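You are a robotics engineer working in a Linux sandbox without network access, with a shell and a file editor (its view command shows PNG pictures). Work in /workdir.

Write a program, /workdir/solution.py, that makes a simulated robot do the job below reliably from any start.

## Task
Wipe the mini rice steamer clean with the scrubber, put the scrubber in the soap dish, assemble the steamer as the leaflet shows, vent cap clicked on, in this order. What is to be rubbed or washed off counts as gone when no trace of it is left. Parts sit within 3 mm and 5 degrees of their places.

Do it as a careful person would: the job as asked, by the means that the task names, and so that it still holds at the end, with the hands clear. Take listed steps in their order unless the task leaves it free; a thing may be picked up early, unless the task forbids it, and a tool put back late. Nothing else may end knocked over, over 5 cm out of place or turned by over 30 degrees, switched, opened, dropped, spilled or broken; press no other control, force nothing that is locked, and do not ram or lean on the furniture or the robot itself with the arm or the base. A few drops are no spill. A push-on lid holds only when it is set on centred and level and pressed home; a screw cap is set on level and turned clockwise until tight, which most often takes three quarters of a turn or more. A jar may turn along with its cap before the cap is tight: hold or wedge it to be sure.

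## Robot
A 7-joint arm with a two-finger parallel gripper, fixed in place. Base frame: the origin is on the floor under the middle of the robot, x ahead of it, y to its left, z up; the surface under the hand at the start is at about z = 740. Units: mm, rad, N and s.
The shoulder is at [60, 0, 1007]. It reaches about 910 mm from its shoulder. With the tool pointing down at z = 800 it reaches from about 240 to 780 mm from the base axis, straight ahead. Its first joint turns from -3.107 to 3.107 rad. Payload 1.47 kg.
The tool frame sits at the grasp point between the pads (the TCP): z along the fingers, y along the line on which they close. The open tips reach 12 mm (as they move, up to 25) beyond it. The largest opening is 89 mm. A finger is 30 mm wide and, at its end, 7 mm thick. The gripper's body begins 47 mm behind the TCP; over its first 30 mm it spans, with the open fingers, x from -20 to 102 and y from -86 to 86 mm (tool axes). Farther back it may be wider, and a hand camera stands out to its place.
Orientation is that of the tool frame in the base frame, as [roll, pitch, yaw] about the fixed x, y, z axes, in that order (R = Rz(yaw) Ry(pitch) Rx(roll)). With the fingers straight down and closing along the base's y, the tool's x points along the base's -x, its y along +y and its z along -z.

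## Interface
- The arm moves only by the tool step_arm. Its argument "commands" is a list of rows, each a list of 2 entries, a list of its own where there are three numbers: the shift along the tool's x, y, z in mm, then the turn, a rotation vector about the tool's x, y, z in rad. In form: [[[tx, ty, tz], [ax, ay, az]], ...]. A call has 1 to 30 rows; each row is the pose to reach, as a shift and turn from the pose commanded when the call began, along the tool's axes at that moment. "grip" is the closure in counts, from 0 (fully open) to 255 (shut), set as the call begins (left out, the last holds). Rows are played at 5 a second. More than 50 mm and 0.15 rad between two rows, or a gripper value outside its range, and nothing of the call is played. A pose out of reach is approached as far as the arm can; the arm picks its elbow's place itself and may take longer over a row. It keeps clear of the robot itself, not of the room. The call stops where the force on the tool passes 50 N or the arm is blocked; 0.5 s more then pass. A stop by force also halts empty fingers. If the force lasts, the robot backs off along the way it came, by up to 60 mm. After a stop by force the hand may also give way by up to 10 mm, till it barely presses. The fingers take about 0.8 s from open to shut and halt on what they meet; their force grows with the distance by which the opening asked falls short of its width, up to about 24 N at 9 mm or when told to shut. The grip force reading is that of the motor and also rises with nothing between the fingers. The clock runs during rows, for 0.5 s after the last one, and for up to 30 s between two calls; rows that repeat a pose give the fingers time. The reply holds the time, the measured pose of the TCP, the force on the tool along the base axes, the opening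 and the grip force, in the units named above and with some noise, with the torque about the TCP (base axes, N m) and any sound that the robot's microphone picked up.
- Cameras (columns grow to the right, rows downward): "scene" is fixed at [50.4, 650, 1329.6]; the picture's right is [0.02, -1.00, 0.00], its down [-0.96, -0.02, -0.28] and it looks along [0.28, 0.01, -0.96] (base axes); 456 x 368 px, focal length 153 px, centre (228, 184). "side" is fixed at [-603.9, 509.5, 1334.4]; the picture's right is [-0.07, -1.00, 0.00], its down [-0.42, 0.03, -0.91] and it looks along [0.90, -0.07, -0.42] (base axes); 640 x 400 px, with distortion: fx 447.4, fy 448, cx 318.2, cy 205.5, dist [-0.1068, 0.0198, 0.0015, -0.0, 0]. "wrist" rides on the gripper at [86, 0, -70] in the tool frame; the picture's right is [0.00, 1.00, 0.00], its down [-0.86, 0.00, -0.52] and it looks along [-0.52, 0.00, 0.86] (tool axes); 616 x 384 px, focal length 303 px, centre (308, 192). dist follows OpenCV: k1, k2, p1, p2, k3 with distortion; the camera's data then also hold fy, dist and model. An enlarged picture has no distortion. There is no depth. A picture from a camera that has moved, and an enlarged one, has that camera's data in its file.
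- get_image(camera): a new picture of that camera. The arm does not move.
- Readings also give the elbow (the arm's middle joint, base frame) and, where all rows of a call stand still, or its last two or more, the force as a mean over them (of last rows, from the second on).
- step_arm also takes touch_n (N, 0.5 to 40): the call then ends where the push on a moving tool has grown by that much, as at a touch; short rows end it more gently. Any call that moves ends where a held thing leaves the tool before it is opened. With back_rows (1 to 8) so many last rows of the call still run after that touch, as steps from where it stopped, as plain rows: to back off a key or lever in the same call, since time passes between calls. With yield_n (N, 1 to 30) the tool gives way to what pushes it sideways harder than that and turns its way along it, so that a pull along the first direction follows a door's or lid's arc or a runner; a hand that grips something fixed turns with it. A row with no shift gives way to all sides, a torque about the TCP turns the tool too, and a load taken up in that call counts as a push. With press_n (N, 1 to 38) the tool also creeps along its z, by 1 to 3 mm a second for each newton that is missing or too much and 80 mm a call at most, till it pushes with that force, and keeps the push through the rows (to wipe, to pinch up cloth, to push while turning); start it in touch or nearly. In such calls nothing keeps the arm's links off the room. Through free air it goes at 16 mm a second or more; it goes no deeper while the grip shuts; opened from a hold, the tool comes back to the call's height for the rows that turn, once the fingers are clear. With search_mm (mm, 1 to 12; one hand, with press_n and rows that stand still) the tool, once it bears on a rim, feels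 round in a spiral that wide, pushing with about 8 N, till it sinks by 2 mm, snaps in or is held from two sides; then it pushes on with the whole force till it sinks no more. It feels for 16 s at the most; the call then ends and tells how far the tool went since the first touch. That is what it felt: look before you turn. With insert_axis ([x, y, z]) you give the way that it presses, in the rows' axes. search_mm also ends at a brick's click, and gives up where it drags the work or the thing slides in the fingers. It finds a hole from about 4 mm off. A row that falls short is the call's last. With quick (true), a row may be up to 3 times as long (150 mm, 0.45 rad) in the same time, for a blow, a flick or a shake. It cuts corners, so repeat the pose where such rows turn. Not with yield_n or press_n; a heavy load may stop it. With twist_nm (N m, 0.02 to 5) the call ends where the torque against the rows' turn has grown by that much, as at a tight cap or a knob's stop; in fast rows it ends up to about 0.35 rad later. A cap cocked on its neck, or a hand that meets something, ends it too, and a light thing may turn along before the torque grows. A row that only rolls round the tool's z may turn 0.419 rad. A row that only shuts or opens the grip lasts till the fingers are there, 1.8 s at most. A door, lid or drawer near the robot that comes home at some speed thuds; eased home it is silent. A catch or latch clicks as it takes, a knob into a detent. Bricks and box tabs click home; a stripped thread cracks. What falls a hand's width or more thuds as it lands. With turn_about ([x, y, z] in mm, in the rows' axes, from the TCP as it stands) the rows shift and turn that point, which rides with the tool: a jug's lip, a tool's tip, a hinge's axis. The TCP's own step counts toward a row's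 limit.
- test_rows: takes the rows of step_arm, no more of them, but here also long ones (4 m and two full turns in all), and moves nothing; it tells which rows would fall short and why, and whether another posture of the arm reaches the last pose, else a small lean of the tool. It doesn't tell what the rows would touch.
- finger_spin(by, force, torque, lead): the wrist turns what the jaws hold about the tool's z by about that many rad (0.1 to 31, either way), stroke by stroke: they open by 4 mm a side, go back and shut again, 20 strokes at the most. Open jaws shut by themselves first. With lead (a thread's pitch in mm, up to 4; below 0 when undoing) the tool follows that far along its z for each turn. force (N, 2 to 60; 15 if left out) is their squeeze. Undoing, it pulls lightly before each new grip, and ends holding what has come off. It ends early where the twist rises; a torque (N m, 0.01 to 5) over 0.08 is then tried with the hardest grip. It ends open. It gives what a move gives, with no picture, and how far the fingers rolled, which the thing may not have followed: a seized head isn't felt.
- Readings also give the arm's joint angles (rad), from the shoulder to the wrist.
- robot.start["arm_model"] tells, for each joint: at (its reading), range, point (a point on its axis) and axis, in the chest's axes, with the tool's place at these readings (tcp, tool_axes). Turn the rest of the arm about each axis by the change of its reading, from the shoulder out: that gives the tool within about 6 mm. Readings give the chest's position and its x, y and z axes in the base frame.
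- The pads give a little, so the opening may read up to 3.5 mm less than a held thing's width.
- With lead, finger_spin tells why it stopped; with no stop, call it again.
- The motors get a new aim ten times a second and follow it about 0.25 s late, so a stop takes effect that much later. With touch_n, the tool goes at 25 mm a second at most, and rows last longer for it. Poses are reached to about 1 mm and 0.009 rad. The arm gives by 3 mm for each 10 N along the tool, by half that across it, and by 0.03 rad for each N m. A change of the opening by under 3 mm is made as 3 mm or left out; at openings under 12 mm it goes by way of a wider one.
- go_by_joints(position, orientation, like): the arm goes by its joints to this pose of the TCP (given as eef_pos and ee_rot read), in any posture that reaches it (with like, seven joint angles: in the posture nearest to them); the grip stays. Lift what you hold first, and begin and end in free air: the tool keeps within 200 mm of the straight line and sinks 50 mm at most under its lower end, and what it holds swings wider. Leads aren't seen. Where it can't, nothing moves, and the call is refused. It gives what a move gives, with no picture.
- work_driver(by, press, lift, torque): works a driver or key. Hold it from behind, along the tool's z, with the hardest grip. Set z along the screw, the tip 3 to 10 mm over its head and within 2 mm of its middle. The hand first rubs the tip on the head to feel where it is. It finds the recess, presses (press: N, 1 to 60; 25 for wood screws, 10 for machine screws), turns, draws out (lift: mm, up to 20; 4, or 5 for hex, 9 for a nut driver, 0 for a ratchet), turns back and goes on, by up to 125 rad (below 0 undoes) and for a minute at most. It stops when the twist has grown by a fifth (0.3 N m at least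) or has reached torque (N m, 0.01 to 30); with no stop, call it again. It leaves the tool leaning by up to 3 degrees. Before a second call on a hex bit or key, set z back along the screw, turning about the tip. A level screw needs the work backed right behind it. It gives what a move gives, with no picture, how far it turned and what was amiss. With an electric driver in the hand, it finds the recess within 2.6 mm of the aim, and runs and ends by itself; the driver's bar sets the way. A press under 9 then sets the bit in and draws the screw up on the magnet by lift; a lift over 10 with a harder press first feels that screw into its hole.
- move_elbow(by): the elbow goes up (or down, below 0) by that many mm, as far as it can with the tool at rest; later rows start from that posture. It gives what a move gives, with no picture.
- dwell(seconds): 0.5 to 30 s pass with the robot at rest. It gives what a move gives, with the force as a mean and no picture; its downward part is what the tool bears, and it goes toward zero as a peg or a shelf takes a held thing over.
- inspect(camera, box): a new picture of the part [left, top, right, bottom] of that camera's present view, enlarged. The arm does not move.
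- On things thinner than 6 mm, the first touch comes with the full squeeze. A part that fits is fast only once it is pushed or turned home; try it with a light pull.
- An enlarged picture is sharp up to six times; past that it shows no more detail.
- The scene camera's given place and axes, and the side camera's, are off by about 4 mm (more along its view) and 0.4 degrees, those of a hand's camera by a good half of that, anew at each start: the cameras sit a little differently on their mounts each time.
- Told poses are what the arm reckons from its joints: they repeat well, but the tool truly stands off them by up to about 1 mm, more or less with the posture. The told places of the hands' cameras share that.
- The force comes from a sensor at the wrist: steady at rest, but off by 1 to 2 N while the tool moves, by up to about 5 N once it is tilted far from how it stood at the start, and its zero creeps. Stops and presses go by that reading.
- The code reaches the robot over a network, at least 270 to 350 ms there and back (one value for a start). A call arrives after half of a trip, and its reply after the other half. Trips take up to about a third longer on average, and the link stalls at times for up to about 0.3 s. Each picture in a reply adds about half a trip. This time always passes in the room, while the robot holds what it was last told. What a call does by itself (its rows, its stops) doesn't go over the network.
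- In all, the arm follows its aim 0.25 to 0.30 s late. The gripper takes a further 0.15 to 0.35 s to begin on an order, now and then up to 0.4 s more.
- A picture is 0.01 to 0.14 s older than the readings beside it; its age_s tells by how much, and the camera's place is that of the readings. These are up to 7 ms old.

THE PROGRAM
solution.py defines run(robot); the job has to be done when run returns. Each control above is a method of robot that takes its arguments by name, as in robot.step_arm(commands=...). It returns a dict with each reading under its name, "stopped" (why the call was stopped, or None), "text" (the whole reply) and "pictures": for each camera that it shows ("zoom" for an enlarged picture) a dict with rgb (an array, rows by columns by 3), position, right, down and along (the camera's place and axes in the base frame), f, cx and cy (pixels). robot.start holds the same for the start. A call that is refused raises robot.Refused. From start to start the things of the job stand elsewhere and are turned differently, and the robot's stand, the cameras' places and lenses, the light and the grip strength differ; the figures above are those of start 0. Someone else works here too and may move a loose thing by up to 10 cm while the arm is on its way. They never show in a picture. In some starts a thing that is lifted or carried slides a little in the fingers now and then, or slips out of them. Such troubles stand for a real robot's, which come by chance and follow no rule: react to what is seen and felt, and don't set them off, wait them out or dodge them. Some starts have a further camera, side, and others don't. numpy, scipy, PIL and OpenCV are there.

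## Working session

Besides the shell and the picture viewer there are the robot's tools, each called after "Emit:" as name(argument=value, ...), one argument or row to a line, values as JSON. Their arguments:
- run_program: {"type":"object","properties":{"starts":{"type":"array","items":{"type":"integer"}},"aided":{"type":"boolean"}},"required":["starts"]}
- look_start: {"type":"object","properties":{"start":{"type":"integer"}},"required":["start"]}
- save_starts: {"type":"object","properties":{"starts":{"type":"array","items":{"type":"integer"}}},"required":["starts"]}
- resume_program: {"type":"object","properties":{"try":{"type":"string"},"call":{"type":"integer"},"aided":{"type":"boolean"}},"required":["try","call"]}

Start 0 reads:
time: 0.0
eef_pos: [344.2, 186.4, 1178.7]
ee_rot: [-3.142, 0.0, -3.141]
force: [0.0, 0.0, 0.0]
torque: [0.0, 0.0, 0.0]
finger_gap: 88.9
grip_force: 0.0
joint angles: [1.021, -0.419, -0.307, 1.812, -0.126, 1.73, -2.423]
elbow: [35.1, -71.0, 1295.2]
chest position: [-0.1, -0.4, 1007.1]
chest axes: [[1.0, 0.0, 0.0], [0.0, 1.0, 0.0], [0.0, 0.0, 1.0]]
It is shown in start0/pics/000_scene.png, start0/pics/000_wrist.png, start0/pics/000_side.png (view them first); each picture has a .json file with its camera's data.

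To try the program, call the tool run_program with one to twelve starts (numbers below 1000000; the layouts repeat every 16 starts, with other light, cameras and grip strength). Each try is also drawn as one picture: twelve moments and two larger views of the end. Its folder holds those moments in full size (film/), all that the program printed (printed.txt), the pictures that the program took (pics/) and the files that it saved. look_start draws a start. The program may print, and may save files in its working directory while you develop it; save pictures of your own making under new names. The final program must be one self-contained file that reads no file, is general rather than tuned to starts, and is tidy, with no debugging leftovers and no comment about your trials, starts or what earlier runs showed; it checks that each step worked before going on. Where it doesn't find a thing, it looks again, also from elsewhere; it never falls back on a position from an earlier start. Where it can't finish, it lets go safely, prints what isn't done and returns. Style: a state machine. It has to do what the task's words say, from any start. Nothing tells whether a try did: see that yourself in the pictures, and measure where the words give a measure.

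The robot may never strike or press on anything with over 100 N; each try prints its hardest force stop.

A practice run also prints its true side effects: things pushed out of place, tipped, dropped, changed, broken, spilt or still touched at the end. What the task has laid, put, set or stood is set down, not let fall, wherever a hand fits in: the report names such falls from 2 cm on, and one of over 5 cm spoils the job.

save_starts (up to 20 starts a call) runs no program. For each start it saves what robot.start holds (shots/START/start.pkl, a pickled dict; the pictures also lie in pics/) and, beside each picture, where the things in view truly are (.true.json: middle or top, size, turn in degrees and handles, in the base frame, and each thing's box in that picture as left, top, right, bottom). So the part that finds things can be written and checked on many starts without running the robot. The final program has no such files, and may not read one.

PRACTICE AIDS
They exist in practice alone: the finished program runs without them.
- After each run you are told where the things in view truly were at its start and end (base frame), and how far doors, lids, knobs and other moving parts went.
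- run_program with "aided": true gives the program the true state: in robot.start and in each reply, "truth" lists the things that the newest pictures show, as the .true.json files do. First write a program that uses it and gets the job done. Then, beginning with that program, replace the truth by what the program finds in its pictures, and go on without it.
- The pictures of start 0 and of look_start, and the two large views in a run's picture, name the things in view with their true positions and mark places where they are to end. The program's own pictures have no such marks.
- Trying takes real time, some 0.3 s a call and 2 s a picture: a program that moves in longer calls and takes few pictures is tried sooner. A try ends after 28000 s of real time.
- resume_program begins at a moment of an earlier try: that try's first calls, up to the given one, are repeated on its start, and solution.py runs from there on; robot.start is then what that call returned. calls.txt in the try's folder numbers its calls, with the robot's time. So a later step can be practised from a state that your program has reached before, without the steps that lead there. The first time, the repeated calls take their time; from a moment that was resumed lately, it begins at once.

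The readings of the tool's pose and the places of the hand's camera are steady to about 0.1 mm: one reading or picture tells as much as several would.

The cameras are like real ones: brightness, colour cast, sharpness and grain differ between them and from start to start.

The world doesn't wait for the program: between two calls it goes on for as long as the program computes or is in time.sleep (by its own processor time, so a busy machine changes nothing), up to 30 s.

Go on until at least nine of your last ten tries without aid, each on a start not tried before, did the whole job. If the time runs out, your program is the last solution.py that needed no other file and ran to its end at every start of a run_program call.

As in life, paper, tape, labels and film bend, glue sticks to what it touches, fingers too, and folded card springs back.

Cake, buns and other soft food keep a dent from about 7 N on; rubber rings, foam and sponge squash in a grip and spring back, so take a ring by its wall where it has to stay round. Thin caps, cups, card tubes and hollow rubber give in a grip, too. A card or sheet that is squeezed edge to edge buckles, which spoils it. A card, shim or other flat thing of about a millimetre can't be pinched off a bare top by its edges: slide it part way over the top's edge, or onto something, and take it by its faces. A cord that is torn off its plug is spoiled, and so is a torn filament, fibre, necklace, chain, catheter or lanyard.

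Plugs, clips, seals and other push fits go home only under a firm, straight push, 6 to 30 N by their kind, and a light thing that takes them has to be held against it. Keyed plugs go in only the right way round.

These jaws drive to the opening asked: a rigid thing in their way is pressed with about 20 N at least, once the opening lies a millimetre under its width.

```bash
cd /workdir; ls -laR . | head -50; cat start0/pics/*.json; nproc; free -g; python3 -c "import cv2, scipy, numpy; print(cv2.__version__, scipy.__version__, numpy.__version__)"
```

```text
.:
total 16
drwxr-xr-x  4 agent agent 4096 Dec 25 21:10 .
drwxr-xr-x 22 root  root  4096 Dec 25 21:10 ..
drwxr-xr-x  2 agent agent 4096 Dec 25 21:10 pics
drwxr-xr-x  3 agent agent 4096 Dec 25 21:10 start0

./pics:
total 8
drwxr-xr-x 2 agent agent 4096 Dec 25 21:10 .
drwxr-xr-x 4 agent agent 4096 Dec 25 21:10 ..

./start0:
total 12
drwxr-xr-x 3 agent agent 4096 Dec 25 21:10 .
drwxr-xr-x 4 agent agent 4096 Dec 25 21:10 ..
drwxr-xr-x 2 agent agent 4096 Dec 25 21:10 pics

./start0/pics:
total 956
drwxr-xr-x 2 agent agent   4096 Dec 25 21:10 .
drwxr-xr-x 3 agent agent   4096 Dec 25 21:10 ..
-rw-r--r-- 1 agent agent    195 Jan  1  1970 000_scene.json
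-rw-r--r-- 1 agent agent 276483 Jan  1  1970 000_scene.png
-rw-r--r-- 1 agent agent    274 Jan  1  1970 000_side.json
-rw-r--r-- 1 agent agent 350988 Jan  1  1970 000_side.png
-rw-r--r-- 1 agent agent    191 Jan  1  1970 000_wrist.json
-rw-r--r-- 1 agent agent 324205 Jan  1  1970 000_wrist.png
{"position": [50.4, 650.0, 1329.6], "right": [0.0203, -0.9998, 0.0], "down": [-0.9609, -0.0195, -0.2762], "along": [0.2762, 0.0056, -0.9611], "f": 152.8, "cx": 228.0, "cy": 184.0, "age_s": 0.073}{"position": [-603.9, 509.5, 1334.4], "right": [-0.0742, -0.9972, 0.0], "down": [-0.4192, 0.0312, -0.9074], "along": [0.9049, -0.0673, -0.4204], "f": 447.4, "cx": 318.2, "cy": 205.5, "fy": 448.0, "dist": [-0.1068, 0.0198, 0.0015, -0.0, 0], "model": "radial", "age_s": 0.064}{"position": [257.3, 185.4, 1249.5], "right": [0.0001, 1.0, 0.0001], "down": [0.855, -0.0001, 0.5187], "along": [0.5187, 0.0001, -0.855], "f": 302.8, "cx": 308.0, "cy": 192.0, "age_s": 0.038}2
               total        used        free      shared  buff/cache   available
Mem:               3           0           3           0           0           3
Swap:              0           0           0
4.12.0 1.16.1 2.3.5
```

View /workdir/start0/pics/000_scene.png

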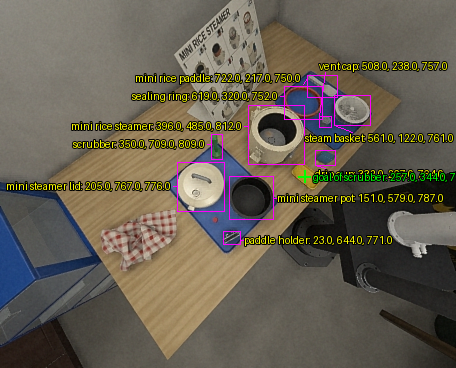

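View /workdir/start0/pics/000_wrist.png

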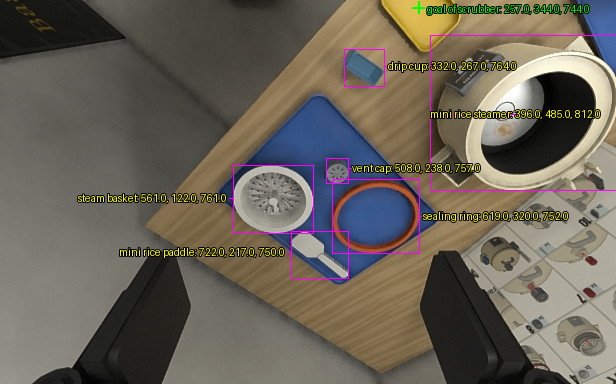

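View /workdir/start0/pics/000_side.png

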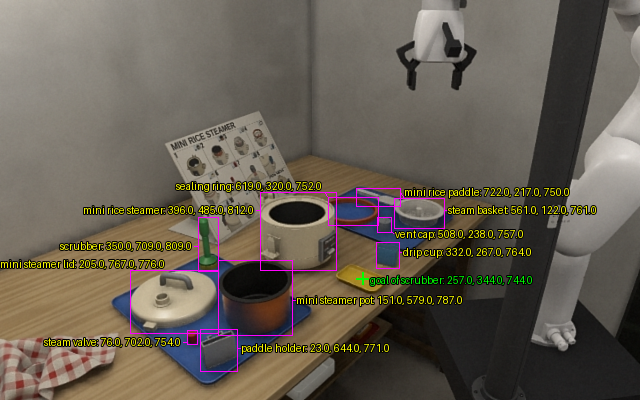

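Emit:
save_starts(
  starts=[0,1,2,3,4,5,6,7,8,9,10,11,12,13,14,15],
)

```text
shots/0: start.pkl, pics/000_scene.true.json, pics/000_wrist.true.json, pics/000_side.true.json
shots/1: start.pkl, pics/000_scene.true.json, pics/000_wrist.true.json, pics/000_side.true.json
shots/2: start.pkl, pics/000_scene.true.json, pics/000_wrist.true.json, pics/000_side.true.json
shots/3: start.pkl, pics/000_scene.true.json, pics/000_wrist.true.json, pics/000_side.true.json
shots/4: start.pkl, pics/000_scene.true.json, pics/000_wrist.true.json, pics/000_side.true.json
shots/5: start.pkl, pics/000_scene.true.json, pics/000_wrist.true.json, pics/000_side.true.json
shots/6: start.pkl, pics/000_scene.true.json, pics/000_wrist.true.json, pics/000_side.true.json
shots/7: start.pkl, pics/000_scene.true.json, pics/000_wrist.true.json, pics/000_side.true.json
shots/8: start.pkl, pics/000_scene.true.json, pics/000_wrist.true.json, pics/000_side.true.json
shots/9: start.pkl, pics/000_scene.true.json, pics/000_wrist.true.json, pics/000_side.true.json
shots/10: start.pkl, pics/000_scene.true.json, pics/000_wrist.true.json, pics/000_side.true.json
shots/11: start.pkl, pics/000_scene.true.json, pics/000_wrist.true.json, pics/000_side.true.json
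shots/12: start.pkl, pics/000_scene.true.json, pics/000_wrist.true.json, pics/000_side.true.json
shots/13: start.pkl, pics/000_scene.true.json, pics/000_wrist.true.json, pics/000_side.true.json
shots/14: start.pkl, pics/000_scene.true.json, pics/000_wrist.true.json, pics/000_side.true.json
shots/15: start.pkl, pics/000_scene.true.json, pics/000_wrist.true.json, pics/000_side.true.json
```

```bash
cd /workdir; ls -R shots/0; cat shots/0/pics/000_scene.true.json; echo; cat shots/0/pics/000_side.true.json; echo; python3 -c "
import pickle
d=pickle.load(open('shots/0/start.pkl','rb'))
for k,v in d.items():
    if k=='pictures':
        for c,p in v.items(): print(c,{a:(b.shape if a=='rgb' else b) for a,b in p.items()})
    else: print(k,repr(v))
"
```

```text
shots/0:
pics
start.pkl

shots/0/pics:
000_scene.json
000_scene.png
000_scene.true.json
000_side.json
000_side.png
000_side.true.json
000_wrist.json
000_wrist.png
000_wrist.true.json
{"time_s": 0.0, "things": [{"name": "scrubber", "centre": [350.0, 709.0, 809.0], "size": [46.0, 46.0, 130.0], "yaw": 135.0, "tilt": 0, "foot_top_z": [744.0, 874.0], "box": [211, 134, 222, 159]}, {"name": "mini rice steamer", "centre": [396.0, 485.0, 812.0], "size": [244.0, 211.0, 144.0], "yaw": -40.0, "tilt": 0, "foot_top_z": [740.0, 884.0], "box": [248, 105, 304, 164]}, {"name": "wand dish", "top": [257.0, 344.0, 744.0], "size": [100.0, 60.0], "yaw": -133.0}, {"name": "mini steamer pot", "centre": [151.0, 579.0, 787.0], "size": [147.0, 147.0, 87.0], "yaw": 135.0, "tilt": 0, "foot_top_z": [744.0, 831.0], "box": [229, 176, 273, 219]}, {"name": "steam basket", "centre": [561.0, 122.0, 761.0], "size": [145.0, 145.0, 35.0], "yaw": 134.0, "tilt": 0, "foot_top_z": [744.0, 779.0], "box": [334, 95, 370, 125]}, {"name": "sealing ring", "centre": [619.0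, 320.0, 752.0], "size": [170.0, 170.0, 16.0], "yaw": -46.0, "tilt": 0, "foot_top_z": [744.0, 760.0], "box": [284, 86, 322, 119]}, {"name": "mini steamer lid", "centre": [205.0, 767.0, 776.0], "size": [184.0, 198.0, 63.0], "yaw": 73.0, "tilt": 0, "foot_top_z": [744.0, 807.0], "box": [177, 162, 224, 211]}, {"name": "steam valve", "centre": [76.0, 702.0, 754.0], "size": [19.0, 19.0, 21.0], "yaw": 135.0, "tilt": 0, "foot_top_z": [744.0, 765.0]}, {"name": "drip cup", "centre": [332.0, 267.0, 764.0], "size": [26.0, 52.0, 48.0], "yaw": -31.0, "tilt": 0, "foot_top_z": [740.0, 788.0], "box": [315, 150, 335, 165]}, {"name": "paddle holder", "centre": [23.0, 644.0, 771.0], "size": [23.0, 60.0, 55.0], "yaw": 30.0, "tilt": 0, "foot_top_z": [744.0, 799.0], "box": [223, 231, 240, 244]}, {"name": "mini rice paddle", "centre": [722.0, 217.0, 750.0], "size": [13.0, 50.0, 160.0], "yaw": 84.0, "tilt": 90, "foot_top_z": [744.0, 757.0], "box": [307, 75, 337, 97]}, {"name": "vent cap", "centre": [508.0, 238.0, 757.0], "size": [38.0, 38.0, 27.0], "yaw": 134.0, "tilt": 0, "foot_top_z": [744.0, 771.0], "box": [319, 116, 331, 127]}]}
{"time_s": 0.0, "things": [{"name": "scrubber", "centre": [350.0, 709.0, 809.0], "size": [46.0, 46.0, 130.0], "yaw": 135.0, "tilt": 0, "foot_top_z": [744.0, 874.0], "box": [198, 217, 218, 271]}, {"name": "mini rice steamer", "centre": [396.0, 485.0, 812.0], "size": [244.0, 211.0, 144.0], "yaw": -40.0, "tilt": 0, "foot_top_z": [740.0, 884.0], "box": [260, 192, 336, 270]}, {"name": "wand dish", "top": [257.0, 344.0, 744.0], "size": [100.0, 60.0], "yaw": -133.0}, {"name": "mini steamer pot", "centre": [151.0, 579.0, 787.0], "size": [147.0, 147.0, 87.0], "yaw": 135.0, "tilt": 0, "foot_top_z": [744.0, 831.0], "box": [218, 260, 292, 335]}, {"name": "steam basket", "centre":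 [561.0, 122.0, 761.0], "size": [145.0, 145.0, 35.0], "yaw": 134.0, "tilt": 0, "foot_top_z": [744.0, 779.0], "box": [394, 198, 444, 228]}, {"name": "sealing ring", "centre": [619.0, 320.0, 752.0], "size": [170.0, 170.0, 16.0], "yaw": -46.0, "tilt": 0, "foot_top_z": [744.0, 760.0], "box": [328, 197, 378, 225]}, {"name": "mini steamer lid", "centre": [205.0, 767.0, 776.0], "size": [184.0, 198.0, 63.0], "yaw": 73.0, "tilt": 0, "foot_top_z": [744.0, 807.0], "box": [130, 270, 218, 333]}, {"name": "steam valve", "centre": [76.0, 702.0, 754.0], "size": [19.0, 19.0, 21.0], "yaw": 135.0, "tilt": 0, "foot_top_z": [744.0, 765.0], "box": [187, 330, 197, 344]}, {"name": "drip cup", "centre": [332.0, 267.0, 764.0], "size": [26.0, 52.0, 48.0], "yaw": -31.0, "tilt": 0, "foot_top_z": [740.0, 788.0], "box": [376, 242, 399, 268]}, {"name": "paddle holder", "centre": [23.0, 644.0, 771.0], "size": [23.0, 60.0, 55.0], "yaw": 30.0, "tilt": 0, "foot_top_z": [744.0, 799.0], "box": [200, 329, 237, 371]}, {"name": "mini rice paddle", "centre": [722.0, 217.0, 750.0], "size": [13.0, 50.0, 160.0], "yaw": 84.0, "tilt": 90, "foot_top_z": [744.0, 757.0], "box": [356, 188, 400, 206]}, {"name": "vent cap", "centre": [508.0, 238.0, 757.0], "size": [38.0, 38.0, 27.0], "yaw": 134.0, "tilt": 0, "foot_top_z": [744.0, 771.0], "box": [377, 217, 391, 232]}]}
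stopped None
text 'time: 0.0\neef_pos: [344.2, 186.4, 1178.7]\nee_rot: [-3.142, 0.0, -3.141]\nforce: [0.0, 0.0, 0.0]\ntorque: [0.0, 0.0, 0.0]\nfinger_gap: 88.9\ngrip_force: 0.0\njoint angles: [1.021, -0.419, -0.307, 1.812, -0.126, 1.73, -2.423]\nelbow: [35.1, -71.0, 1295.2]\nchest position: [-0.1, -0.4, 1007.1]\nchest axes: [[1.0, 0.0, 0.0], [0.0, 1.0, 0.0], [0.0, 0.0, 1.0]]'
time 0.0
eef_pos [344.2, 186.4, 1178.7]
ee_rot [-3.142, 0.0, -3.141]
force [0.0, 0.0, 0.0]
torque [0.0, 0.0, 0.0]
finger_gap 88.9
grip_force 0.0
joint angles [1.021, -0.419, -0.307, 1.812, -0.126, 1.73, -2.423]
elbow [35.1, -71.0, 1295.2]
chest position [-0.1, -0.4, 1007.1]
chest axes [[1.0, 0.0, 0.0], [0.0, 1.0, 0.0], [0.0, 0.0, 1.0]]
scene {'position': array([  50.4,  650. , 1329.6]), 'right': array([ 0.0203, -0.9998,  0.    ]), 'down': array([-0.9609, -0.0195, -0.2762]), 'along': array([ 0.2762,  0.0056, -0.9611]), 'f': 152.8, 'cx': 228.0, 'cy': 184.0, 'age_s': 0.073, 'rgb': (368, 456, 3)}
wrist {'position': array([ 257.3,  185.4, 1249.5]), 'right': array([1.e-04, 1.e+00, 1.e-04]), 'down': array([ 8.550e-01, -1.000e-04,  5.187e-01]), 'along': array([ 5.187e-01,  1.000e-04, -8.550e-01]), 'f': 302.8, 'cx': 308.0, 'cy': 192.0, 'age_s': 0.038, 'rgb': (384, 616, 3)}
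side {'position': array([-603.9,  509.5, 1334.4]), 'right': array([-0.0742, -0.9972,  0.    ]), 'down': array([-0.4192,  0.0312, -0.9074]), 'along': array([ 0.9049, -0.0673, -0.4204]), 'f': 447.4, 'cx': 318.2, 'cy': 205.5, 'fy': 448.0, 'dist': array([-0.1068,  0.0198,  0.0015, -0.    ,  0.    ]), 'model': 'radial', 'age_s': 0.064, 'rgb': (400, 640, 3)}
arm_model {'at': [1.02049, -0.41836, -0.30718, 1.81078, -0.12531, 1.73032, -2.42252], 'range': [[-3.05433, 3.05433], [-2.02458, 2.05949], [-3.05433, 3.05433], [-0.05236, 3.15905], [-3.05433, 3.05433], [-1.65806, 3.10669], [-3.05433, 3.05433]], 'point': [[60.0, 0.0, 0.0], [60.0, 0.0, 0.0], [-2.3, -101.5, 267.7], [35.2, -70.8, 288.1], [286.9, 136.5, 418.4], [286.9, 136.5, 418.4], [344.2, 186.4, 321.4]], 'axis': [[0.0, 0.0, 1.0], [-0.8524, 0.5229, 0.0], [-0.2125, -0.3463, 0.9137], [-0.668, 0.734, 0.1229], [0.7433, 0.6498, 0.159], [-0.6582, 0.7529, -0.0006], [0.0005, -0.0003, -1.0]], 'slides': [False, False, False, False, False, False, False], 'tcp': [344.2, 186.4, 171.6], 'tool_axes': [[-1.0, 0.0007, -0.0005], [0.0007, 1.0, -0.0003], [0.0005, -0.0003, -1.0]]}
```

```bash
cd /workdir; python3 -c "
import pickle,json,glob
import numpy as np
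for s in range(16):
    d=pickle.load(open(f'shots/{s}/start.pkl','rb'))
    print('---',s,d['eef_pos'],d['ee_rot'],d['chest position'],{c:(p['rgb'].shape,p['position'].tolist(),p['f']) for c,p in d['pictures'].items()})
    T={}
    for f in glob.glob(f'shots/{s}/pics/*.true.json'):
        for t in json.load(open(f))['things']: T[t['name']]=t
    for n in sorted(T):
        t=T[n]; c=t.get('centre',t.get('top'))
        print('   %-20s'%n,c,t['size'],t['yaw'],t.get('tilt'),t.get('foot_top_z'),'r=%d'%np.hypot(c[0]-60,c[1]), {k:v for k,v in t.items() if k not in ('name','centre','top','size','yaw','tilt','foot_top_z','box')} or '')
"
```

```text
--- 0 [344.2, 186.4, 1178.7] [-3.142, 0.0, -3.141] [-0.1, -0.4, 1007.1] {'scene': ((368, 456, 3), [50.4, 650.0, 1329.6], 152.8), 'wrist': ((384, 616, 3), [257.3, 185.4, 1249.5], 302.8), 'side': ((400, 640, 3), [-603.9, 509.5, 1334.4], 447.4)}
   drip cup             [332.0, 267.0, 764.0] [26.0, 52.0, 48.0] -31.0 0 [740.0, 788.0] r=381 
   mini rice paddle     [722.0, 217.0, 750.0] [13.0, 50.0, 160.0] 84.0 90 [744.0, 757.0] r=696 
   mini rice steamer    [396.0, 485.0, 812.0] [244.0, 211.0, 144.0] -40.0 0 [740.0, 884.0] r=590 
   mini steamer lid     [205.0, 767.0, 776.0] [184.0, 198.0, 63.0] 73.0 0 [744.0, 807.0] r=780 
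   mini steamer pot     [151.0, 579.0, 787.0] [147.0, 147.0, 87.0] 135.0 0 [744.0, 831.0] r=586 
   paddle holder        [23.0, 644.0, 771.0] [23.0, 60.0, 55.0] 30.0 0 [744.0, 799.0] r=645 
   scrubber             [350.0, 709.0, 809.0] [46.0, 46.0, 130.0] 135.0 0 [744.0, 874.0] r=766 
   sealing ring         [619.0, 320.0, 752.0] [170.0, 170.0, 16.0] -46.0 0 [744.0, 760.0] r=644 
   steam basket         [561.0, 122.0, 761.0] [145.0, 145.0, 35.0] 134.0 0 [744.0, 779.0] r=515 
   steam valve          [76.0, 702.0, 754.0] [19.0, 19.0, 21.0] 135.0 0 [744.0, 765.0] r=702 
   vent cap             [508.0, 238.0, 757.0] [38.0, 38.0, 27.0] 134.0 0 [744.0, 771.0] r=507 
   wand dish            [257.0, 344.0, 744.0] [100.0, 60.0] -133.0 None None r=396 
--- 1 [367.5, 232.6, 1185.2] [3.141, 0.002, -3.138] [-0.0, -0.0, 1007.0] {'scene': ((368, 456, 3), [50.8, 499.7, 1489.8], 193.5), 'wrist': ((384, 616, 3), [282.1, 231.2, 1255.8], 302.8), 'side': ((400, 640, 3), [-172.1, 863.0, 1293.0], 471.4)}
   drip cup             [286.0, -38.0, 764.0] [26.0, 52.0, 48.0] -147.0 0 [740.0, 788.0] r=229 
   mini rice paddle     [511.0, -338.0, 750.0] [13.0, 50.0, 160.0] 39.0 90 [744.0, 757.0] r=563 
   mini rice steamer    [470.0, 65.0, 812.0] [244.0, 211.0, 144.0] -90.0 0 [740.0, 884.0] r=415 
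   mini steamer lid     [500.0, 401.0, 776.0] [184.0, 198.0, 63.0] 23.0 0 [744.0, 807.0] r=595 
   mini steamer pot     [322.0, 321.0, 787.0] [147.0, 147.0, 87.0] 85.0 0 [744.0, 831.0] r=414 
   paddle holder        [289.0, 461.0, 771.0] [23.0, 60.0, 55.0] -20.0 0 [744.0, 799.0] r=514 
   scrubber             [549.0, 252.0, 809.0] [46.0, 46.0, 130.0] 85.0 0 [744.0, 874.0] r=550 
   sealing ring         [511.0, -198.0, 752.0] [170.0, 170.0, 16.0] 90.0 0 [744.0, 760.0] r=492 
   steam basket         [330.0, -294.0, 761.0] [145.0, 145.0, 35.0] 90.0 0 [744.0, 779.0] r=399 
   steam valve          [368.0, 457.0, 754.0] [19.0, 19.0, 21.0] 85.0 0 [744.0, 765.0] r=551 
   vent cap             [373.0, -174.0, 757.0] [38.0, 38.0, 27.0] 90.0 0 [744.0, 771.0] r=358 
   wand dish            [277.0, 95.0, 744.0] [100.0, 60.0] 52.0 None None r=236 
--- 2 [354.8, -297.5, 1181.1] [3.141, 0.0, 3.141] [0.2, 0.2, 1006.8] {'scene': ((368, 456, 3), [50.6, 499.4, 1489.4], 182.7), 'wrist': ((384, 616, 3), [268.1, -297.0, 1251.7], 302.8), 'side': ((400, 640, 3), [-9.3, 857.8, 1288.7], 425.8)}
   drip cup             [328.0, -125.0, 764.0] [26.0, 52.0, 48.0] 18.0 0 [740.0, 788.0] r=295 
   mini rice paddle     [554.0, -400.0, 750.0] [13.0, 50.0, 160.0] 39.0 90 [744.0, 757.0] r=635 
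   mini rice steamer    [522.0, 12.0, 812.0] [244.0, 211.0, 144.0] -97.0 0 [740.0, 884.0] r=462 
   mini steamer lid     [535.0, 351.0, 776.0] [184.0, 198.0, 63.0] 28.0 0 [744.0, 807.0] r=590 
   mini steamer pot     [365.0, 255.0, 787.0] [147.0, 147.0, 87.0] 90.0 0 [744.0, 831.0] r=397 
   paddle holder        [319.0, 392.0, 771.0] [23.0, 60.0, 55.0] -15.0 0 [744.0, 799.0] r=469 
   scrubber             [598.0, 208.0, 809.0] [46.0, 46.0, 130.0] 90.0 0 [744.0, 874.0] r=576 
   sealing ring         [555.0, -260.0, 752.0] [170.0, 170.0, 16.0] 90.0 0 [744.0, 760.0] r=559 
   steam basket         [374.0, -355.0, 761.0] [145.0, 145.0, 35.0] 90.0 0 [744.0, 779.0] r=473 
   steam valve          [398.0, 395.0, 754.0] [19.0, 19.0, 21.0] 90.0 0 [744.0, 765.0] r=519 
   vent cap             [417.0, -235.0, 757.0] [38.0, 38.0, 27.0] 90.0 0 [744.0, 771.0] r=427 
   wand dish            [335.0, 10.0, 744.0] [100.0, 60.0] -90.0 None None r=275 
--- 3 [90.9, 388.1, 1114.3] [3.142, 0.0, -3.142] [0.0, 0.0, 1007.1] {'scene': ((368, 456, 3), [220.1, 499.8, 1489.6], 208.7), 'wrist': ((384, 616, 3), [4.2, 387.8, 1185.0], 302.8), 'side': ((400, 640, 3), [-550.7, 619.8, 1237.0], 438.2)}
   drip cup             [400.0, 228.0, 764.0] [26.0, 52.0, 48.0] -140.0 0 [740.0, 788.0] r=409 
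   mini rice paddle     [743.0, 153.0, 750.0] [13.0, 50.0, 160.0] 81.0 90 [744.0, 757.0] r=699 
   mini rice steamer    [424.0, 438.0, 812.0] [244.0, 211.0, 144.0] -45.0 0 [740.0, 884.0] r=569 
   mini steamer lid     [221.0, 701.0, 776.0] [184.0, 198.0, 63.0] 75.0 0 [744.0, 807.0] r=719 
   mini steamer pot     [176.0, 511.0, 787.0] [147.0, 147.0, 87.0] 137.0 0 [744.0, 831.0] r=524 
   paddle holder        [45.0, 570.0, 771.0] [23.0, 60.0, 55.0] 32.0 0 [744.0, 799.0] r=570 
   scrubber             [369.0, 650.0, 809.0] [46.0, 46.0, 130.0] 137.0 0 [744.0, 874.0] r=719 
   sealing ring         [649.0, 257.0, 752.0] [170.0, 170.0, 16.0] 133.0 0 [744.0, 760.0] r=642 
   soap dish            [304.0, 305.0, 747.0] [110.0, 70.0, 14.0] 162.0 0 [740.0, 754.0] r=390 
   steam basket         [580.0, 64.0, 761.0] [145.0, 145.0, 35.0] 133.0 0 [744.0, 779.0] r=523 
   steam valve          [96.0, 630.0, 754.0] [19.0, 19.0, 21.0] 137.0 0 [744.0, 765.0] r=631 
   vent cap             [481.0, 131.0, 757.0] [38.0, 38.0, 27.0] -14.0 0 [744.0, 771.0] r=440 
   wand dish            [304.0, 305.0, 744.0] [100.0, 60.0] 162.0 None None r=390 
--- 4 [143.4, 358.7, 1136.3] [-3.142, 0.0, -3.141] [-0.1, -0.1, 1007.0] {'scene': ((368, 456, 3), [399.8, 499.7, 1489.6], 225.5), 'wrist': ((384, 616, 3), [59.2, 359.2, 1207.2], 302.8), 'side': ((400, 640, 3), [-350.5, 954.1, 1356.6], 393.8)}
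   drip cup             [448.0, 158.0, 768.0] [26.0, 52.0, 48.0] 35.0 0 [744.0, 792.0] r=418 
   mini rice paddle     [730.0, 179.0, 750.0] [13.0, 50.0, 160.0] 83.0 90 [744.0, 757.0] r=693 
   mini rice steamer    [419.0, 446.0, 812.0] [244.0, 211.0, 144.0] -46.0 0 [740.0, 884.0] r=572 
   mini steamer lid     [196.0, 694.0, 776.0] [184.0, 198.0, 63.0] 69.0 0 [744.0, 807.0] r=707 
   mini steamer pot     [131.0, 510.0, 787.0] [147.0, 147.0, 87.0] 131.0 0 [744.0, 831.0] r=514 
   paddle holder        [7.0, 583.0, 771.0] [23.0, 60.0, 55.0] 26.0 0 [744.0, 799.0] r=585 
   scrubber             [338.0, 627.0, 809.0] [46.0, 46.0, 130.0] 131.0 0 [744.0, 874.0] r=685 
   sealing ring         [631.0, 278.0, 752.0] [170.0, 170.0, 16.0] 135.0 0 [744.0, 760.0] r=635 
   soap dish            [342.0, 274.0, 747.0] [110.0, 70.0, 14.0] 156.0 0 [740.0, 754.0] r=393 
   steam basket         [571.0, 83.0, 761.0] [145.0, 145.0, 35.0] 135.0 0 [744.0, 779.0] r=517 
   steam valve          [64.0, 638.0, 754.0] [19.0, 19.0, 21.0] 131.0 0 [744.0, 765.0] r=638 
   vent cap             [516.0, 198.0, 757.0] [38.0, 38.0, 27.0] 135.0 0 [744.0, 771.0] r=497 
   wand dish            [342.0, 274.0, 744.0] [100.0, 60.0] 156.0 None None r=393 
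--- 5 [452.8, 95.8, 1149.6] [3.142, 0.0, 3.142] [-0.0, -0.1, 1007.1] {'scene': ((368, 456, 3), [50.6, 649.1, 1330.1], 235.5), 'wrist': ((384, 616, 3), [368.8, 96.1, 1220.6], 302.8), 'side': ((400, 640, 3), [-284.3, 1005.0, 1501.1], 498.4)}
   dish tray            [401.0, 206.0, 746.0] [280.0, 360.0, 12.0] -89.0 0 [740.0, 752.0] r=398 
   drip cup             [296.0, -197.0, 764.0] [26.0, 52.0, 48.0] 99.0 0 [740.0, 788.0] r=307 
   mini rice paddle     [505.0, -503.0, 750.0] [13.0, 50.0, 160.0] 36.0 90 [744.0, 757.0] r=671 
   mini rice steamer    [451.0, -85.0, 812.0] [244.0, 211.0, 144.0] -92.0 0 [740.0, 884.0] r=400 
   mini steamer lid     [476.0, 248.0, 776.0] [184.0, 198.0, 63.0] 29.0 0 [744.0, 807.0] r=484 
   mini steamer pot     [307.0, 149.0, 787.0] [147.0, 147.0, 87.0] 91.0 0 [744.0, 831.0] r=288 
   paddle holder        [260.0, 285.0, 771.0] [23.0, 60.0, 55.0] -14.0 0 [744.0, 799.0] r=348 
   scrubber             [541.0, 105.0, 809.0] [46.0, 46.0, 130.0] 91.0 0 [744.0, 874.0] r=492 
   sealing ring         [513.0, -363.0, 752.0] [170.0, 170.0, 16.0] 87.0 0 [744.0, 760.0] r=580 
   steam basket         [327.0, -447.0, 761.0] [145.0, 145.0, 35.0] 87.0 0 [744.0, 779.0] r=520 
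   steam valve          [338.0, 290.0, 754.0] [19.0, 19.0, 21.0] 91.0 0 [744.0, 765.0] r=401 
   vent cap             [350.0, -333.0, 757.0] [38.0, 38.0, 27.0] -126.0 0 [744.0, 771.0] r=441 
   wand dish            [276.0, -47.0, 744.0] [100.0, 60.0] -76.0 None None r=221 
--- 6 [388.8, 26.9, 1150.9] [3.141, 0.0, -3.14] [-0.1, 0.3, 1006.9] {'scene': ((368, 456, 3), [219.9, 649.2, 1489.9], 191.2), 'wrist': ((384, 616, 3), [304.1, 27.4, 1221.6], 302.8), 'side': ((400, 640, 3), [-126.8, 822.7, 1137.4], 499.5)}
   drip cup             [322.0, -233.0, 768.0] [26.0, 52.0, 48.0] 52.0 0 [744.0, 792.0] r=350 
   mini rice paddle     [507.0, -459.0, 750.0] [13.0, 50.0, 160.0] 33.0 90 [744.0, 757.0] r=640 
   mini rice steamer    [472.0, -35.0, 812.0] [244.0, 211.0, 144.0] -87.0 0 [740.0, 884.0] r=413 
   mini steamer lid     [489.0, 296.0, 776.0] [184.0, 198.0, 63.0] 26.0 0 [744.0, 807.0] r=521 
   mini steamer pot     [315.0, 207.0, 787.0] [147.0, 147.0, 87.0] 88.0 0 [744.0, 831.0] r=328 
   paddle holder        [275.0, 345.0, 771.0] [23.0, 60.0, 55.0] -17.0 0 [744.0, 799.0] r=406 
   scrubber             [546.0, 150.0, 809.0] [46.0, 46.0, 130.0] 88.0 0 [744.0, 874.0] r=508 
   sealing ring         [519.0, -319.0, 752.0] [170.0, 170.0, 16.0] 85.0 0 [744.0, 760.0] r=558 
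   soap dish            [280.0, -13.0, 747.0] [110.0, 70.0, 14.0] -15.0 0 [740.0, 754.0] r=220 
   steam basket         [330.0, -398.0, 761.0] [145.0, 145.0, 35.0] 85.0 0 [744.0, 779.0] r=480 
   steam valve          [354.0, 345.0, 754.0] [19.0, 19.0, 21.0] 88.0 0 [744.0, 765.0] r=453 
   vent cap             [383.0, -283.0, 757.0] [38.0, 38.0, 27.0] 85.0 0 [744.0, 771.0] r=429 
   wand dish            [280.0, -13.0, 744.0] [100.0, 60.0] -15.0 None None r=220 
--- 7 [419.2, -234.5, 1128.9] [-3.142, 0.0, -3.14] [-0.1, 0.0, 1007.1] {'scene': ((368, 456, 3), [220.5, 499.4, 1489.3], 183.0), 'wrist': ((384, 616, 3), [332.8, -235.1, 1199.7], 302.8), 'side': ((400, 640, 3), [35.5, 850.6, 1355.1], 426.2)}
   dish tray            [465.0, -294.0, 746.0] [280.0, 360.0, 12.0] -90.0 0 [740.0, 752.0] r=500 
   drip cup             [352.0, -121.0, 764.0] [26.0, 52.0, 48.0] 137.0 0 [740.0, 788.0] r=316 
   mini rice paddle     [548.0, -394.0, 750.0] [13.0, 50.0, 160.0] 39.0 90 [744.0, 757.0] r=627 
   mini rice steamer    [514.0, 14.0, 812.0] [244.0, 211.0, 144.0] -87.0 0 [740.0, 884.0] r=454 
   mini steamer lid     [579.0, 341.0, 776.0] [184.0, 198.0, 63.0] 26.0 0 [744.0, 807.0] r=621 
   mini steamer pot     [406.0, 251.0, 787.0] [147.0, 147.0, 87.0] 88.0 0 [744.0, 831.0] r=427 
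   paddle holder        [365.0, 389.0, 771.0] [23.0, 60.0, 55.0] -17.0 0 [744.0, 799.0] r=494 
   scrubber             [637.0, 195.0, 809.0] [46.0, 46.0, 130.0] 88.0 0 [744.0, 874.0] r=609 
   sealing ring         [548.0, -254.0, 752.0] [170.0, 170.0, 16.0] 90.0 0 [744.0, 760.0] r=550 
   steam basket         [367.0, -349.0, 761.0] [145.0, 145.0, 35.0] 90.0 0 [744.0, 779.0] r=464 
   steam valve          [444.0, 390.0, 754.0] [19.0, 19.0, 21.0] 88.0 0 [744.0, 765.0] r=547 
   vent cap             [395.0, -235.0, 757.0] [38.0, 38.0, 27.0] 7.0 0 [744.0, 771.0] r=409 
   wand dish            [347.0, 52.0, 744.0] [100.0, 60.0] -94.0 None None r=291 
--- 8 [287.8, 141.1, 1186.3] [-3.141, 0.002, 3.142] [-0.1, -0.0, 1007.2] {'scene': ((368, 456, 3), [399.6, 499.6, 1489.6], 190.5), 'wrist': ((384, 616, 3), [201.1, 141.7, 1257.0], 302.8), 'side': ((400, 640, 3), [-565.5, 699.1, 1373.2], 400.6)}
   drip cup             [386.0, 198.0, 768.0] [26.0, 52.0, 48.0] -33.0 0 [744.0, 792.0] r=381 
   mini rice paddle     [678.0, 172.0, 750.0] [13.0, 50.0, 160.0] 81.0 90 [744.0, 757.0] r=641 
   mini rice steamer    [353.0, 438.0, 812.0] [244.0, 211.0, 144.0] -45.0 0 [740.0, 884.0] r=526 
   mini steamer lid     [145.0, 701.0, 776.0] [184.0, 198.0, 63.0] 65.0 0 [744.0, 807.0] r=706 
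   mini steamer pot     [67.0, 522.0, 787.0] [147.0, 147.0, 87.0] 127.0 0 [744.0, 831.0] r=522 
   paddle holder        [-51.0, 604.0, 771.0] [23.0, 60.0, 55.0] 22.0 0 [744.0, 799.0] r=614 
   scrubber             [282.0, 625.0, 809.0] [46.0, 46.0, 130.0] 127.0 0 [744.0, 874.0] r=663 
   sealing ring         [583.0, 275.0, 752.0] [170.0, 170.0, 16.0] 133.0 0 [744.0, 760.0] r=590 
   steam basket         [514.0, 82.0, 761.0] [145.0, 145.0, 35.0] 133.0 0 [744.0, 779.0] r=461 
   steam valve          [10.0, 654.0, 754.0] [19.0, 19.0, 21.0] 127.0 0 [744.0, 765.0] r=655 
   vent cap             [475.0, 198.0, 757.0] [38.0, 38.0, 27.0] -49.0 0 [744.0, 771.0] r=459 
   wand dish            [257.0, 283.0, 744.0] [100.0, 60.0] 46.0 None None r=344 
--- 9 [60.9, 400.0, 1120.2] [-3.141, 0.0, -3.142] [0.2, -0.1, 1007.0] {'scene': ((368, 456, 3), [220.0, 499.7, 1489.1], 226.6), 'wrist': ((384, 616, 3), [-24.1, 401.2, 1191.1], 302.8), 'side': ((400, 640, 3), [-538.5, 723.2, 1262.6], 428.3)}
   dish tray            [177.0, 614.0, 746.0] [280.0, 360.0, 12.0] -47.0 0 [740.0, 752.0] r=625 
   drip cup             [442.0, 176.0, 768.0] [26.0, 52.0, 48.0] 131.0 0 [744.0, 792.0] r=420 
   mini rice paddle     [734.0, 158.0, 750.0] [13.0, 50.0, 160.0] 81.0 90 [744.0, 757.0] r=692 
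   mini rice steamer    [411.0, 431.0, 812.0] [244.0, 211.0, 144.0] -45.0 0 [740.0, 884.0] r=555 
   mini steamer lid     [204.0, 695.0, 776.0] [184.0, 198.0, 63.0] 71.0 0 [744.0, 807.0] r=709 
   mini steamer pot     [145.0, 509.0, 787.0] [147.0, 147.0, 87.0] 133.0 0 [744.0, 831.0] r=516 
   paddle holder        [19.0, 578.0, 771.0] [23.0, 60.0, 55.0] 28.0 0 [744.0, 799.0] r=579 
   scrubber             [348.0, 634.0, 809.0] [46.0, 46.0, 130.0] 133.0 0 [744.0, 874.0] r=696 
   sealing ring         [651.0, 249.0, 752.0] [170.0, 170.0, 16.0] 133.0 0 [744.0, 760.0] r=641 
   steam basket         [571.0, 67.0, 761.0] [145.0, 145.0, 35.0] 133.0 0 [744.0, 779.0] r=515 
   steam valve          [74.0, 634.0, 754.0] [19.0, 19.0, 21.0] 133.0 0 [744.0, 765.0] r=634 
   vent cap             [521.0, 185.0, 757.0] [38.0, 38.0, 27.0] 133.0 0 [744.0, 771.0] r=496 
   wand dish            [299.0, 317.0, 744.0] [100.0, 60.0] -43.0 None None r=397 
--- 10 [203.2, 383.0, 1169.8] [3.142, 0.0, -3.141] [0.2, -0.2, 1007.1] {'scene': ((368, 456, 3), [399.7, 499.7, 1490.1], 207.9), 'wrist': ((384, 616, 3), [117.4, 381.9, 1240.5], 302.8), 'side': ((400, 640, 3), [-660.5, 560.3, 1212.2], 440.1)}
   drip cup             [391.0, 288.0, 764.0] [26.0, 52.0, 48.0] 135.0 0 [740.0, 788.0] r=438 
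   mini rice paddle     [670.0, 169.0, 750.0] [13.0, 50.0, 160.0] 84.0 90 [744.0, 757.0] r=632 
   mini rice steamer    [339.0, 454.0, 812.0] [244.0, 211.0, 144.0] 44.0 0 [740.0, 884.0] r=532 
   mini steamer lid     [130.0, 697.0, 776.0] [184.0, 198.0, 63.0] 73.0 0 [744.0, 807.0] r=700 
   mini steamer pot     [78.0, 509.0, 787.0] [147.0, 147.0, 87.0] 135.0 0 [744.0, 831.0] r=509 
   paddle holder        [-51.0, 573.0, 771.0] [23.0, 60.0, 55.0] 30.0 0 [744.0, 799.0] r=583 
   scrubber             [276.0, 641.0, 809.0] [46.0, 46.0, 130.0] 135.0 0 [744.0, 874.0] r=676 
   sealing ring         [571.0, 268.0, 752.0] [170.0, 170.0, 16.0] 135.0 0 [744.0, 760.0] r=577 
   soap dish            [227.0, 297.0, 747.0] [110.0, 70.0, 14.0] 121.0 0 [740.0, 754.0] r=340 
   steam basket         [510.0, 72.0, 761.0] [145.0, 145.0, 35.0] 135.0 0 [744.0, 779.0] r=455 
   steam valve          [2.0, 631.0, 754.0] [19.0, 19.0, 21.0] 135.0 0 [744.0, 765.0] r=633 
   vent cap             [456.0, 188.0, 757.0] [38.0, 38.0, 27.0] 135.0 0 [744.0, 771.0] r=438 
   wand dish            [227.0, 297.0, 744.0] [100.0, 60.0] 121.0 None None r=340 
--- 11 [302.4, 104.7, 1204.7] [-3.138, -0.002, -3.141] [-0.1, 0.0, 1007.2] {'scene': ((368, 456, 3), [50.5, 649.5, 1489.7], 152.8), 'wrist': ((384, 616, 3), [216.5, 103.8, 1275.8], 302.8), 'side': ((400, 640, 3), [-640.5, 444.8, 1290.3], 432.0)}
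   drip cup             [298.0, 226.0, 764.0] [26.0, 52.0, 48.0] -142.0 0 [740.0, 788.0] r=328 
   mini rice paddle     [666.0, 172.0, 750.0] [13.0, 50.0, 160.0] 84.0 90 [744.0, 757.0] r=629 
   mini rice steamer    [341.0, 451.0, 812.0] [244.0, 211.0, 144.0] -43.0 0 [740.0, 884.0] r=531 
   mini steamer lid     [130.0, 697.0, 776.0] [184.0, 198.0, 63.0] 73.0 0 [744.0, 807.0] r=700 
   mini steamer pot     [78.0, 509.0, 787.0] [147.0, 147.0, 87.0] 135.0 0 [744.0, 831.0] r=509 
   paddle holder        [-51.0, 573.0, 771.0] [23.0, 60.0, 55.0] 30.0 0 [744.0, 799.0] r=583 
   scrubber             [276.0, 641.0, 809.0] [46.0, 46.0, 130.0] 135.0 0 [744.0, 874.0] r=676 
   sealing ring         [566.0, 271.0, 752.0] [170.0, 170.0, 16.0] 135.0 0 [744.0, 760.0] r=574 
   steam basket         [508.0, 49.0, 761.0] [145.0, 145.0, 35.0] -116.0 0 [744.0, 779.0] r=450 
   steam valve          [2.0, 631.0, 754.0] [19.0, 19.0, 21.0] 135.0 0 [744.0, 765.0] r=633 
   vent cap             [382.0, 128.0, 757.0] [38.0, 38.0, 27.0] 40.0 0 [744.0, 771.0] r=346 
   wand dish            [197.0, 342.0, 744.0] [100.0, 60.0] 125.0 None None r=368 
--- 12 [329.3, 420.2, 1144.4] [3.141, 0.0, -3.141] [0.2, -0.0, 1007.2] {'scene': ((368, 456, 3), [50.4, 499.8, 1329.6], 152.8), 'wrist': ((384, 616, 3), [244.6, 419.1, 1215.0], 302.8), 'side': ((400, 640, 3), [-366.2, 952.7, 1264.3], 398.5)}
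   drip cup             [342.0, 249.0, 764.0] [26.0, 52.0, 48.0] -97.0 0 [740.0, 788.0] r=376 
   mini rice paddle     [748.0, 173.0, 750.0] [13.0, 50.0, 160.0] 90.0 90 [744.0, 757.0] r=709 
   mini rice steamer    [431.0, 450.0, 812.0] [244.0, 211.0, 144.0] -43.0 0 [740.0, 884.0] r=583 
   mini steamer lid     [203.0, 687.0, 776.0] [184.0, 198.0, 63.0] 72.0 0 [744.0, 807.0] r=701 
   mini steamer pot     [149.0, 499.0, 787.0] [147.0, 147.0, 87.0] 134.0 0 [744.0, 831.0] r=506 
   paddle holder        [20.0, 565.0, 771.0] [23.0, 60.0, 55.0] 29.0 0 [744.0, 799.0] r=566 
   scrubber             [348.0, 628.0, 809.0] [46.0, 46.0, 130.0] 134.0 0 [744.0, 874.0] r=690 
   sealing ring         [639.0, 260.0, 752.0] [170.0, 170.0, 16.0] 141.0 0 [744.0, 760.0] r=634 
   soap dish            [275.0, 352.0, 747.0] [110.0, 70.0, 14.0] -41.0 0 [740.0, 754.0] r=412 
   steam basket         [599.0, 60.0, 761.0] [145.0, 145.0, 35.0] 141.0 0 [744.0, 779.0] r=542 
   steam valve          [74.0, 623.0, 754.0] [19.0, 19.0, 21.0] 134.0 0 [744.0, 765.0] r=623 
   vent cap             [533.0, 169.0, 757.0] [38.0, 38.0, 27.0] 141.0 0 [744.0, 771.0] r=502 
   wand dish            [275.0, 352.0, 744.0] [100.0, 60.0] -41.0 None None r=412 
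--- 13 [394.3, -69.8, 1194.4] [3.142, 0.0, 3.142] [0.0, 0.0, 1007.1] {'scene': ((368, 456, 3), [220.4, 649.4, 1489.8], 152.8), 'wrist': ((384, 616, 3), [308.6, -68.7, 1264.9], 302.8), 'side': ((400, 640, 3), [-397.5, 725.5, 1347.2], 398.7)}
   drip cup             [435.0, 108.0, 764.0] [26.0, 52.0, 48.0] -100.0 0 [740.0, 788.0] r=390 
   mini rice paddle     [791.0, 54.0, 750.0] [13.0, 50.0, 160.0] 86.0 90 [744.0, 757.0] r=732 
   mini rice steamer    [463.0, 339.0, 812.0] [244.0, 211.0, 144.0] -55.0 0 [740.0, 884.0] r=526 
   mini steamer lid     [236.0, 591.0, 776.0] [184.0, 198.0, 63.0] 73.0 0 [744.0, 807.0] r=616 
   mini steamer pot     [184.0, 403.0, 787.0] [147.0, 147.0, 87.0] 135.0 0 [744.0, 831.0] r=421 
   paddle holder        [55.0, 467.0, 771.0] [23.0, 60.0, 55.0] 30.0 0 [744.0, 799.0] r=467 
   scrubber             [382.0, 535.0, 809.0] [46.0, 46.0, 130.0] 135.0 0 [744.0, 874.0] r=624 
   sealing ring         [688.0, 149.0, 752.0] [170.0, 170.0, 16.0] 137.0 0 [744.0, 760.0] r=645 
   steam basket         [635.0, -48.0, 761.0] [145.0, 145.0, 35.0] 137.0 0 [744.0, 779.0] r=577 
   steam valve          [108.0, 525.0, 754.0] [19.0, 19.0, 21.0] 135.0 0 [744.0, 765.0] r=527 
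   vent cap             [516.0, 12.0, 757.0] [38.0, 38.0, 27.0] -50.0 0 [744.0, 771.0] r=456 
   wand dish            [316.0, 214.0, 744.0] [100.0, 60.0] 156.0 None None r=333 
--- 14 [83.6, 382.7, 1198.9] [-3.139, 0.0, 3.14] [-0.0, -0.0, 1007.1] {'scene': ((368, 456, 3), [219.7, 499.7, 1489.6], 169.2), 'wrist': ((384, 616, 3), [-2.7, 381.8, 1269.5], 302.8), 'side': ((400, 640, 3), [-839.2, 866.6, 1507.1], 498.4)}
   drip cup             [332.0, 263.0, 764.0] [26.0, 52.0, 48.0] 86.0 0 [740.0, 788.0] r=378 
   mini rice paddle     [706.0, 195.0, 750.0] [13.0, 50.0, 160.0] 84.0 90 [744.0, 757.0] r=674 
   mini rice steamer    [388.0, 474.0, 812.0] [244.0, 211.0, 144.0] -45.0 0 [740.0, 884.0] r=576 
   mini steamer lid     [190.0, 749.0, 776.0] [184.0, 198.0, 63.0] 69.0 0 [744.0, 807.0] r=760 
   mini steamer pot     [124.0, 565.0, 787.0] [147.0, 147.0, 87.0] 131.0 0 [744.0, 831.0] r=568 
   paddle holder        [0.0, 639.0, 771.0] [23.0, 60.0, 55.0] 26.0 0 [744.0, 799.0] r=641 
   scrubber             [331.0, 682.0, 809.0] [46.0, 46.0, 130.0] 131.0 0 [744.0, 874.0] r=733 
   sealing ring         [606.0, 293.0, 752.0] [170.0, 170.0, 16.0] 135.0 0 [744.0, 760.0] r=619 
   steam basket         [546.0, 97.0, 761.0] [145.0, 145.0, 35.0] 135.0 0 [744.0, 779.0] r=495 
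   steam valve          [58.0, 693.0, 754.0] [19.0, 19.0, 21.0] 131.0 0 [744.0, 765.0] r=693 
   vent cap             [491.0, 212.0, 757.0] [38.0, 38.0, 27.0] 135.0 0 [744.0, 771.0] r=480 
   wand dish            [242.0, 351.0, 744.0] [100.0, 60.0] -121.0 None None r=395 
--- 15 [361.7, 170.3, 1149.2] [3.14, 0.0, 3.141] [-0.0, -0.1, 1007.0] {'scene': ((368, 456, 3), [220.1, 499.5, 1489.6], 180.9), 'wrist': ((384, 616, 3), [275.0, 169.2, 1219.7], 302.8), 'side': ((400, 640, 3), [-840.5, 503.8, 1442.8], 498.4)}
   drip cup             [522.0, 91.0, 768.0] [26.0, 52.0, 48.0] 49.0 0 [744.0, 792.0] r=470 
   mini rice paddle     [793.0, 65.0, 750.0] [13.0, 50.0, 160.0] 76.0 90 [744.0, 757.0] r=735 
   mini rice steamer    [461.0, 350.0, 812.0] [244.0, 211.0, 144.0] -43.0 0 [740.0, 884.0] r=532 
   mini steamer lid     [236.0, 591.0, 776.0] [184.0, 198.0, 63.0] 73.0 0 [744.0, 807.0] r=616 
   mini steamer pot     [184.0, 403.0, 787.0] [147.0, 147.0, 87.0] 135.0 0 [744.0, 831.0] r=421 
   paddle holder        [55.0, 467.0, 771.0] [23.0, 60.0, 55.0] 30.0 0 [744.0, 799.0] r=467 
   scrubber             [382.0, 535.0, 809.0] [46.0, 46.0, 130.0] 135.0 0 [744.0, 874.0] r=624 
   sealing ring         [707.0, 175.0, 752.0] [170.0, 170.0, 16.0] 128.0 0 [744.0, 760.0] r=670 
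   soap dish            [360.0, 183.0, 747.0] [110.0, 70.0, 14.0] -17.0 0 [740.0, 754.0] r=351 
   steam basket         [622.0, -11.0, 761.0] [145.0, 145.0, 35.0] 128.0 0 [744.0, 779.0] r=562 
   steam valve          [108.0, 525.0, 754.0] [19.0, 19.0, 21.0] 135.0 0 [744.0, 765.0] r=527 
   vent cap             [582.0, 110.0, 757.0] [38.0, 38.0, 27.0] 128.0 0 [744.0, 771.0] r=533 
   wand dish            [360.0, 183.0, 744.0] [100.0, 60.0] -17.0 None None r=351 
```

```bash
cd /workdir; mkdir -p v; python3 -c "
import cv2,numpy as np
for cam in ['scene','wrist','side']:
  for k in range(2):
    ims=[]
    for s in range(8*k,8*k+8):
        im=cv2.imread(f'shots/{s}/pics/000_{cam}.png')
        h,w=im.shape[:2]
        c=np.zeros((400,640,3),np.uint8); c[:min(h,400),:min(w,640)]=im[:400,:640]
        cv2.putText(c,str(s),(5,25),0,0.8,(0,255,255),2)
        ims.append(c)
    ims.append(ims[0]*0)
    cv2.imwrite(f'v/{cam}{k}.png',np.vstack([np.hstack(ims[i*3:i*3+3]) for i in range(3)]))
"
```

```text
(no output)
```

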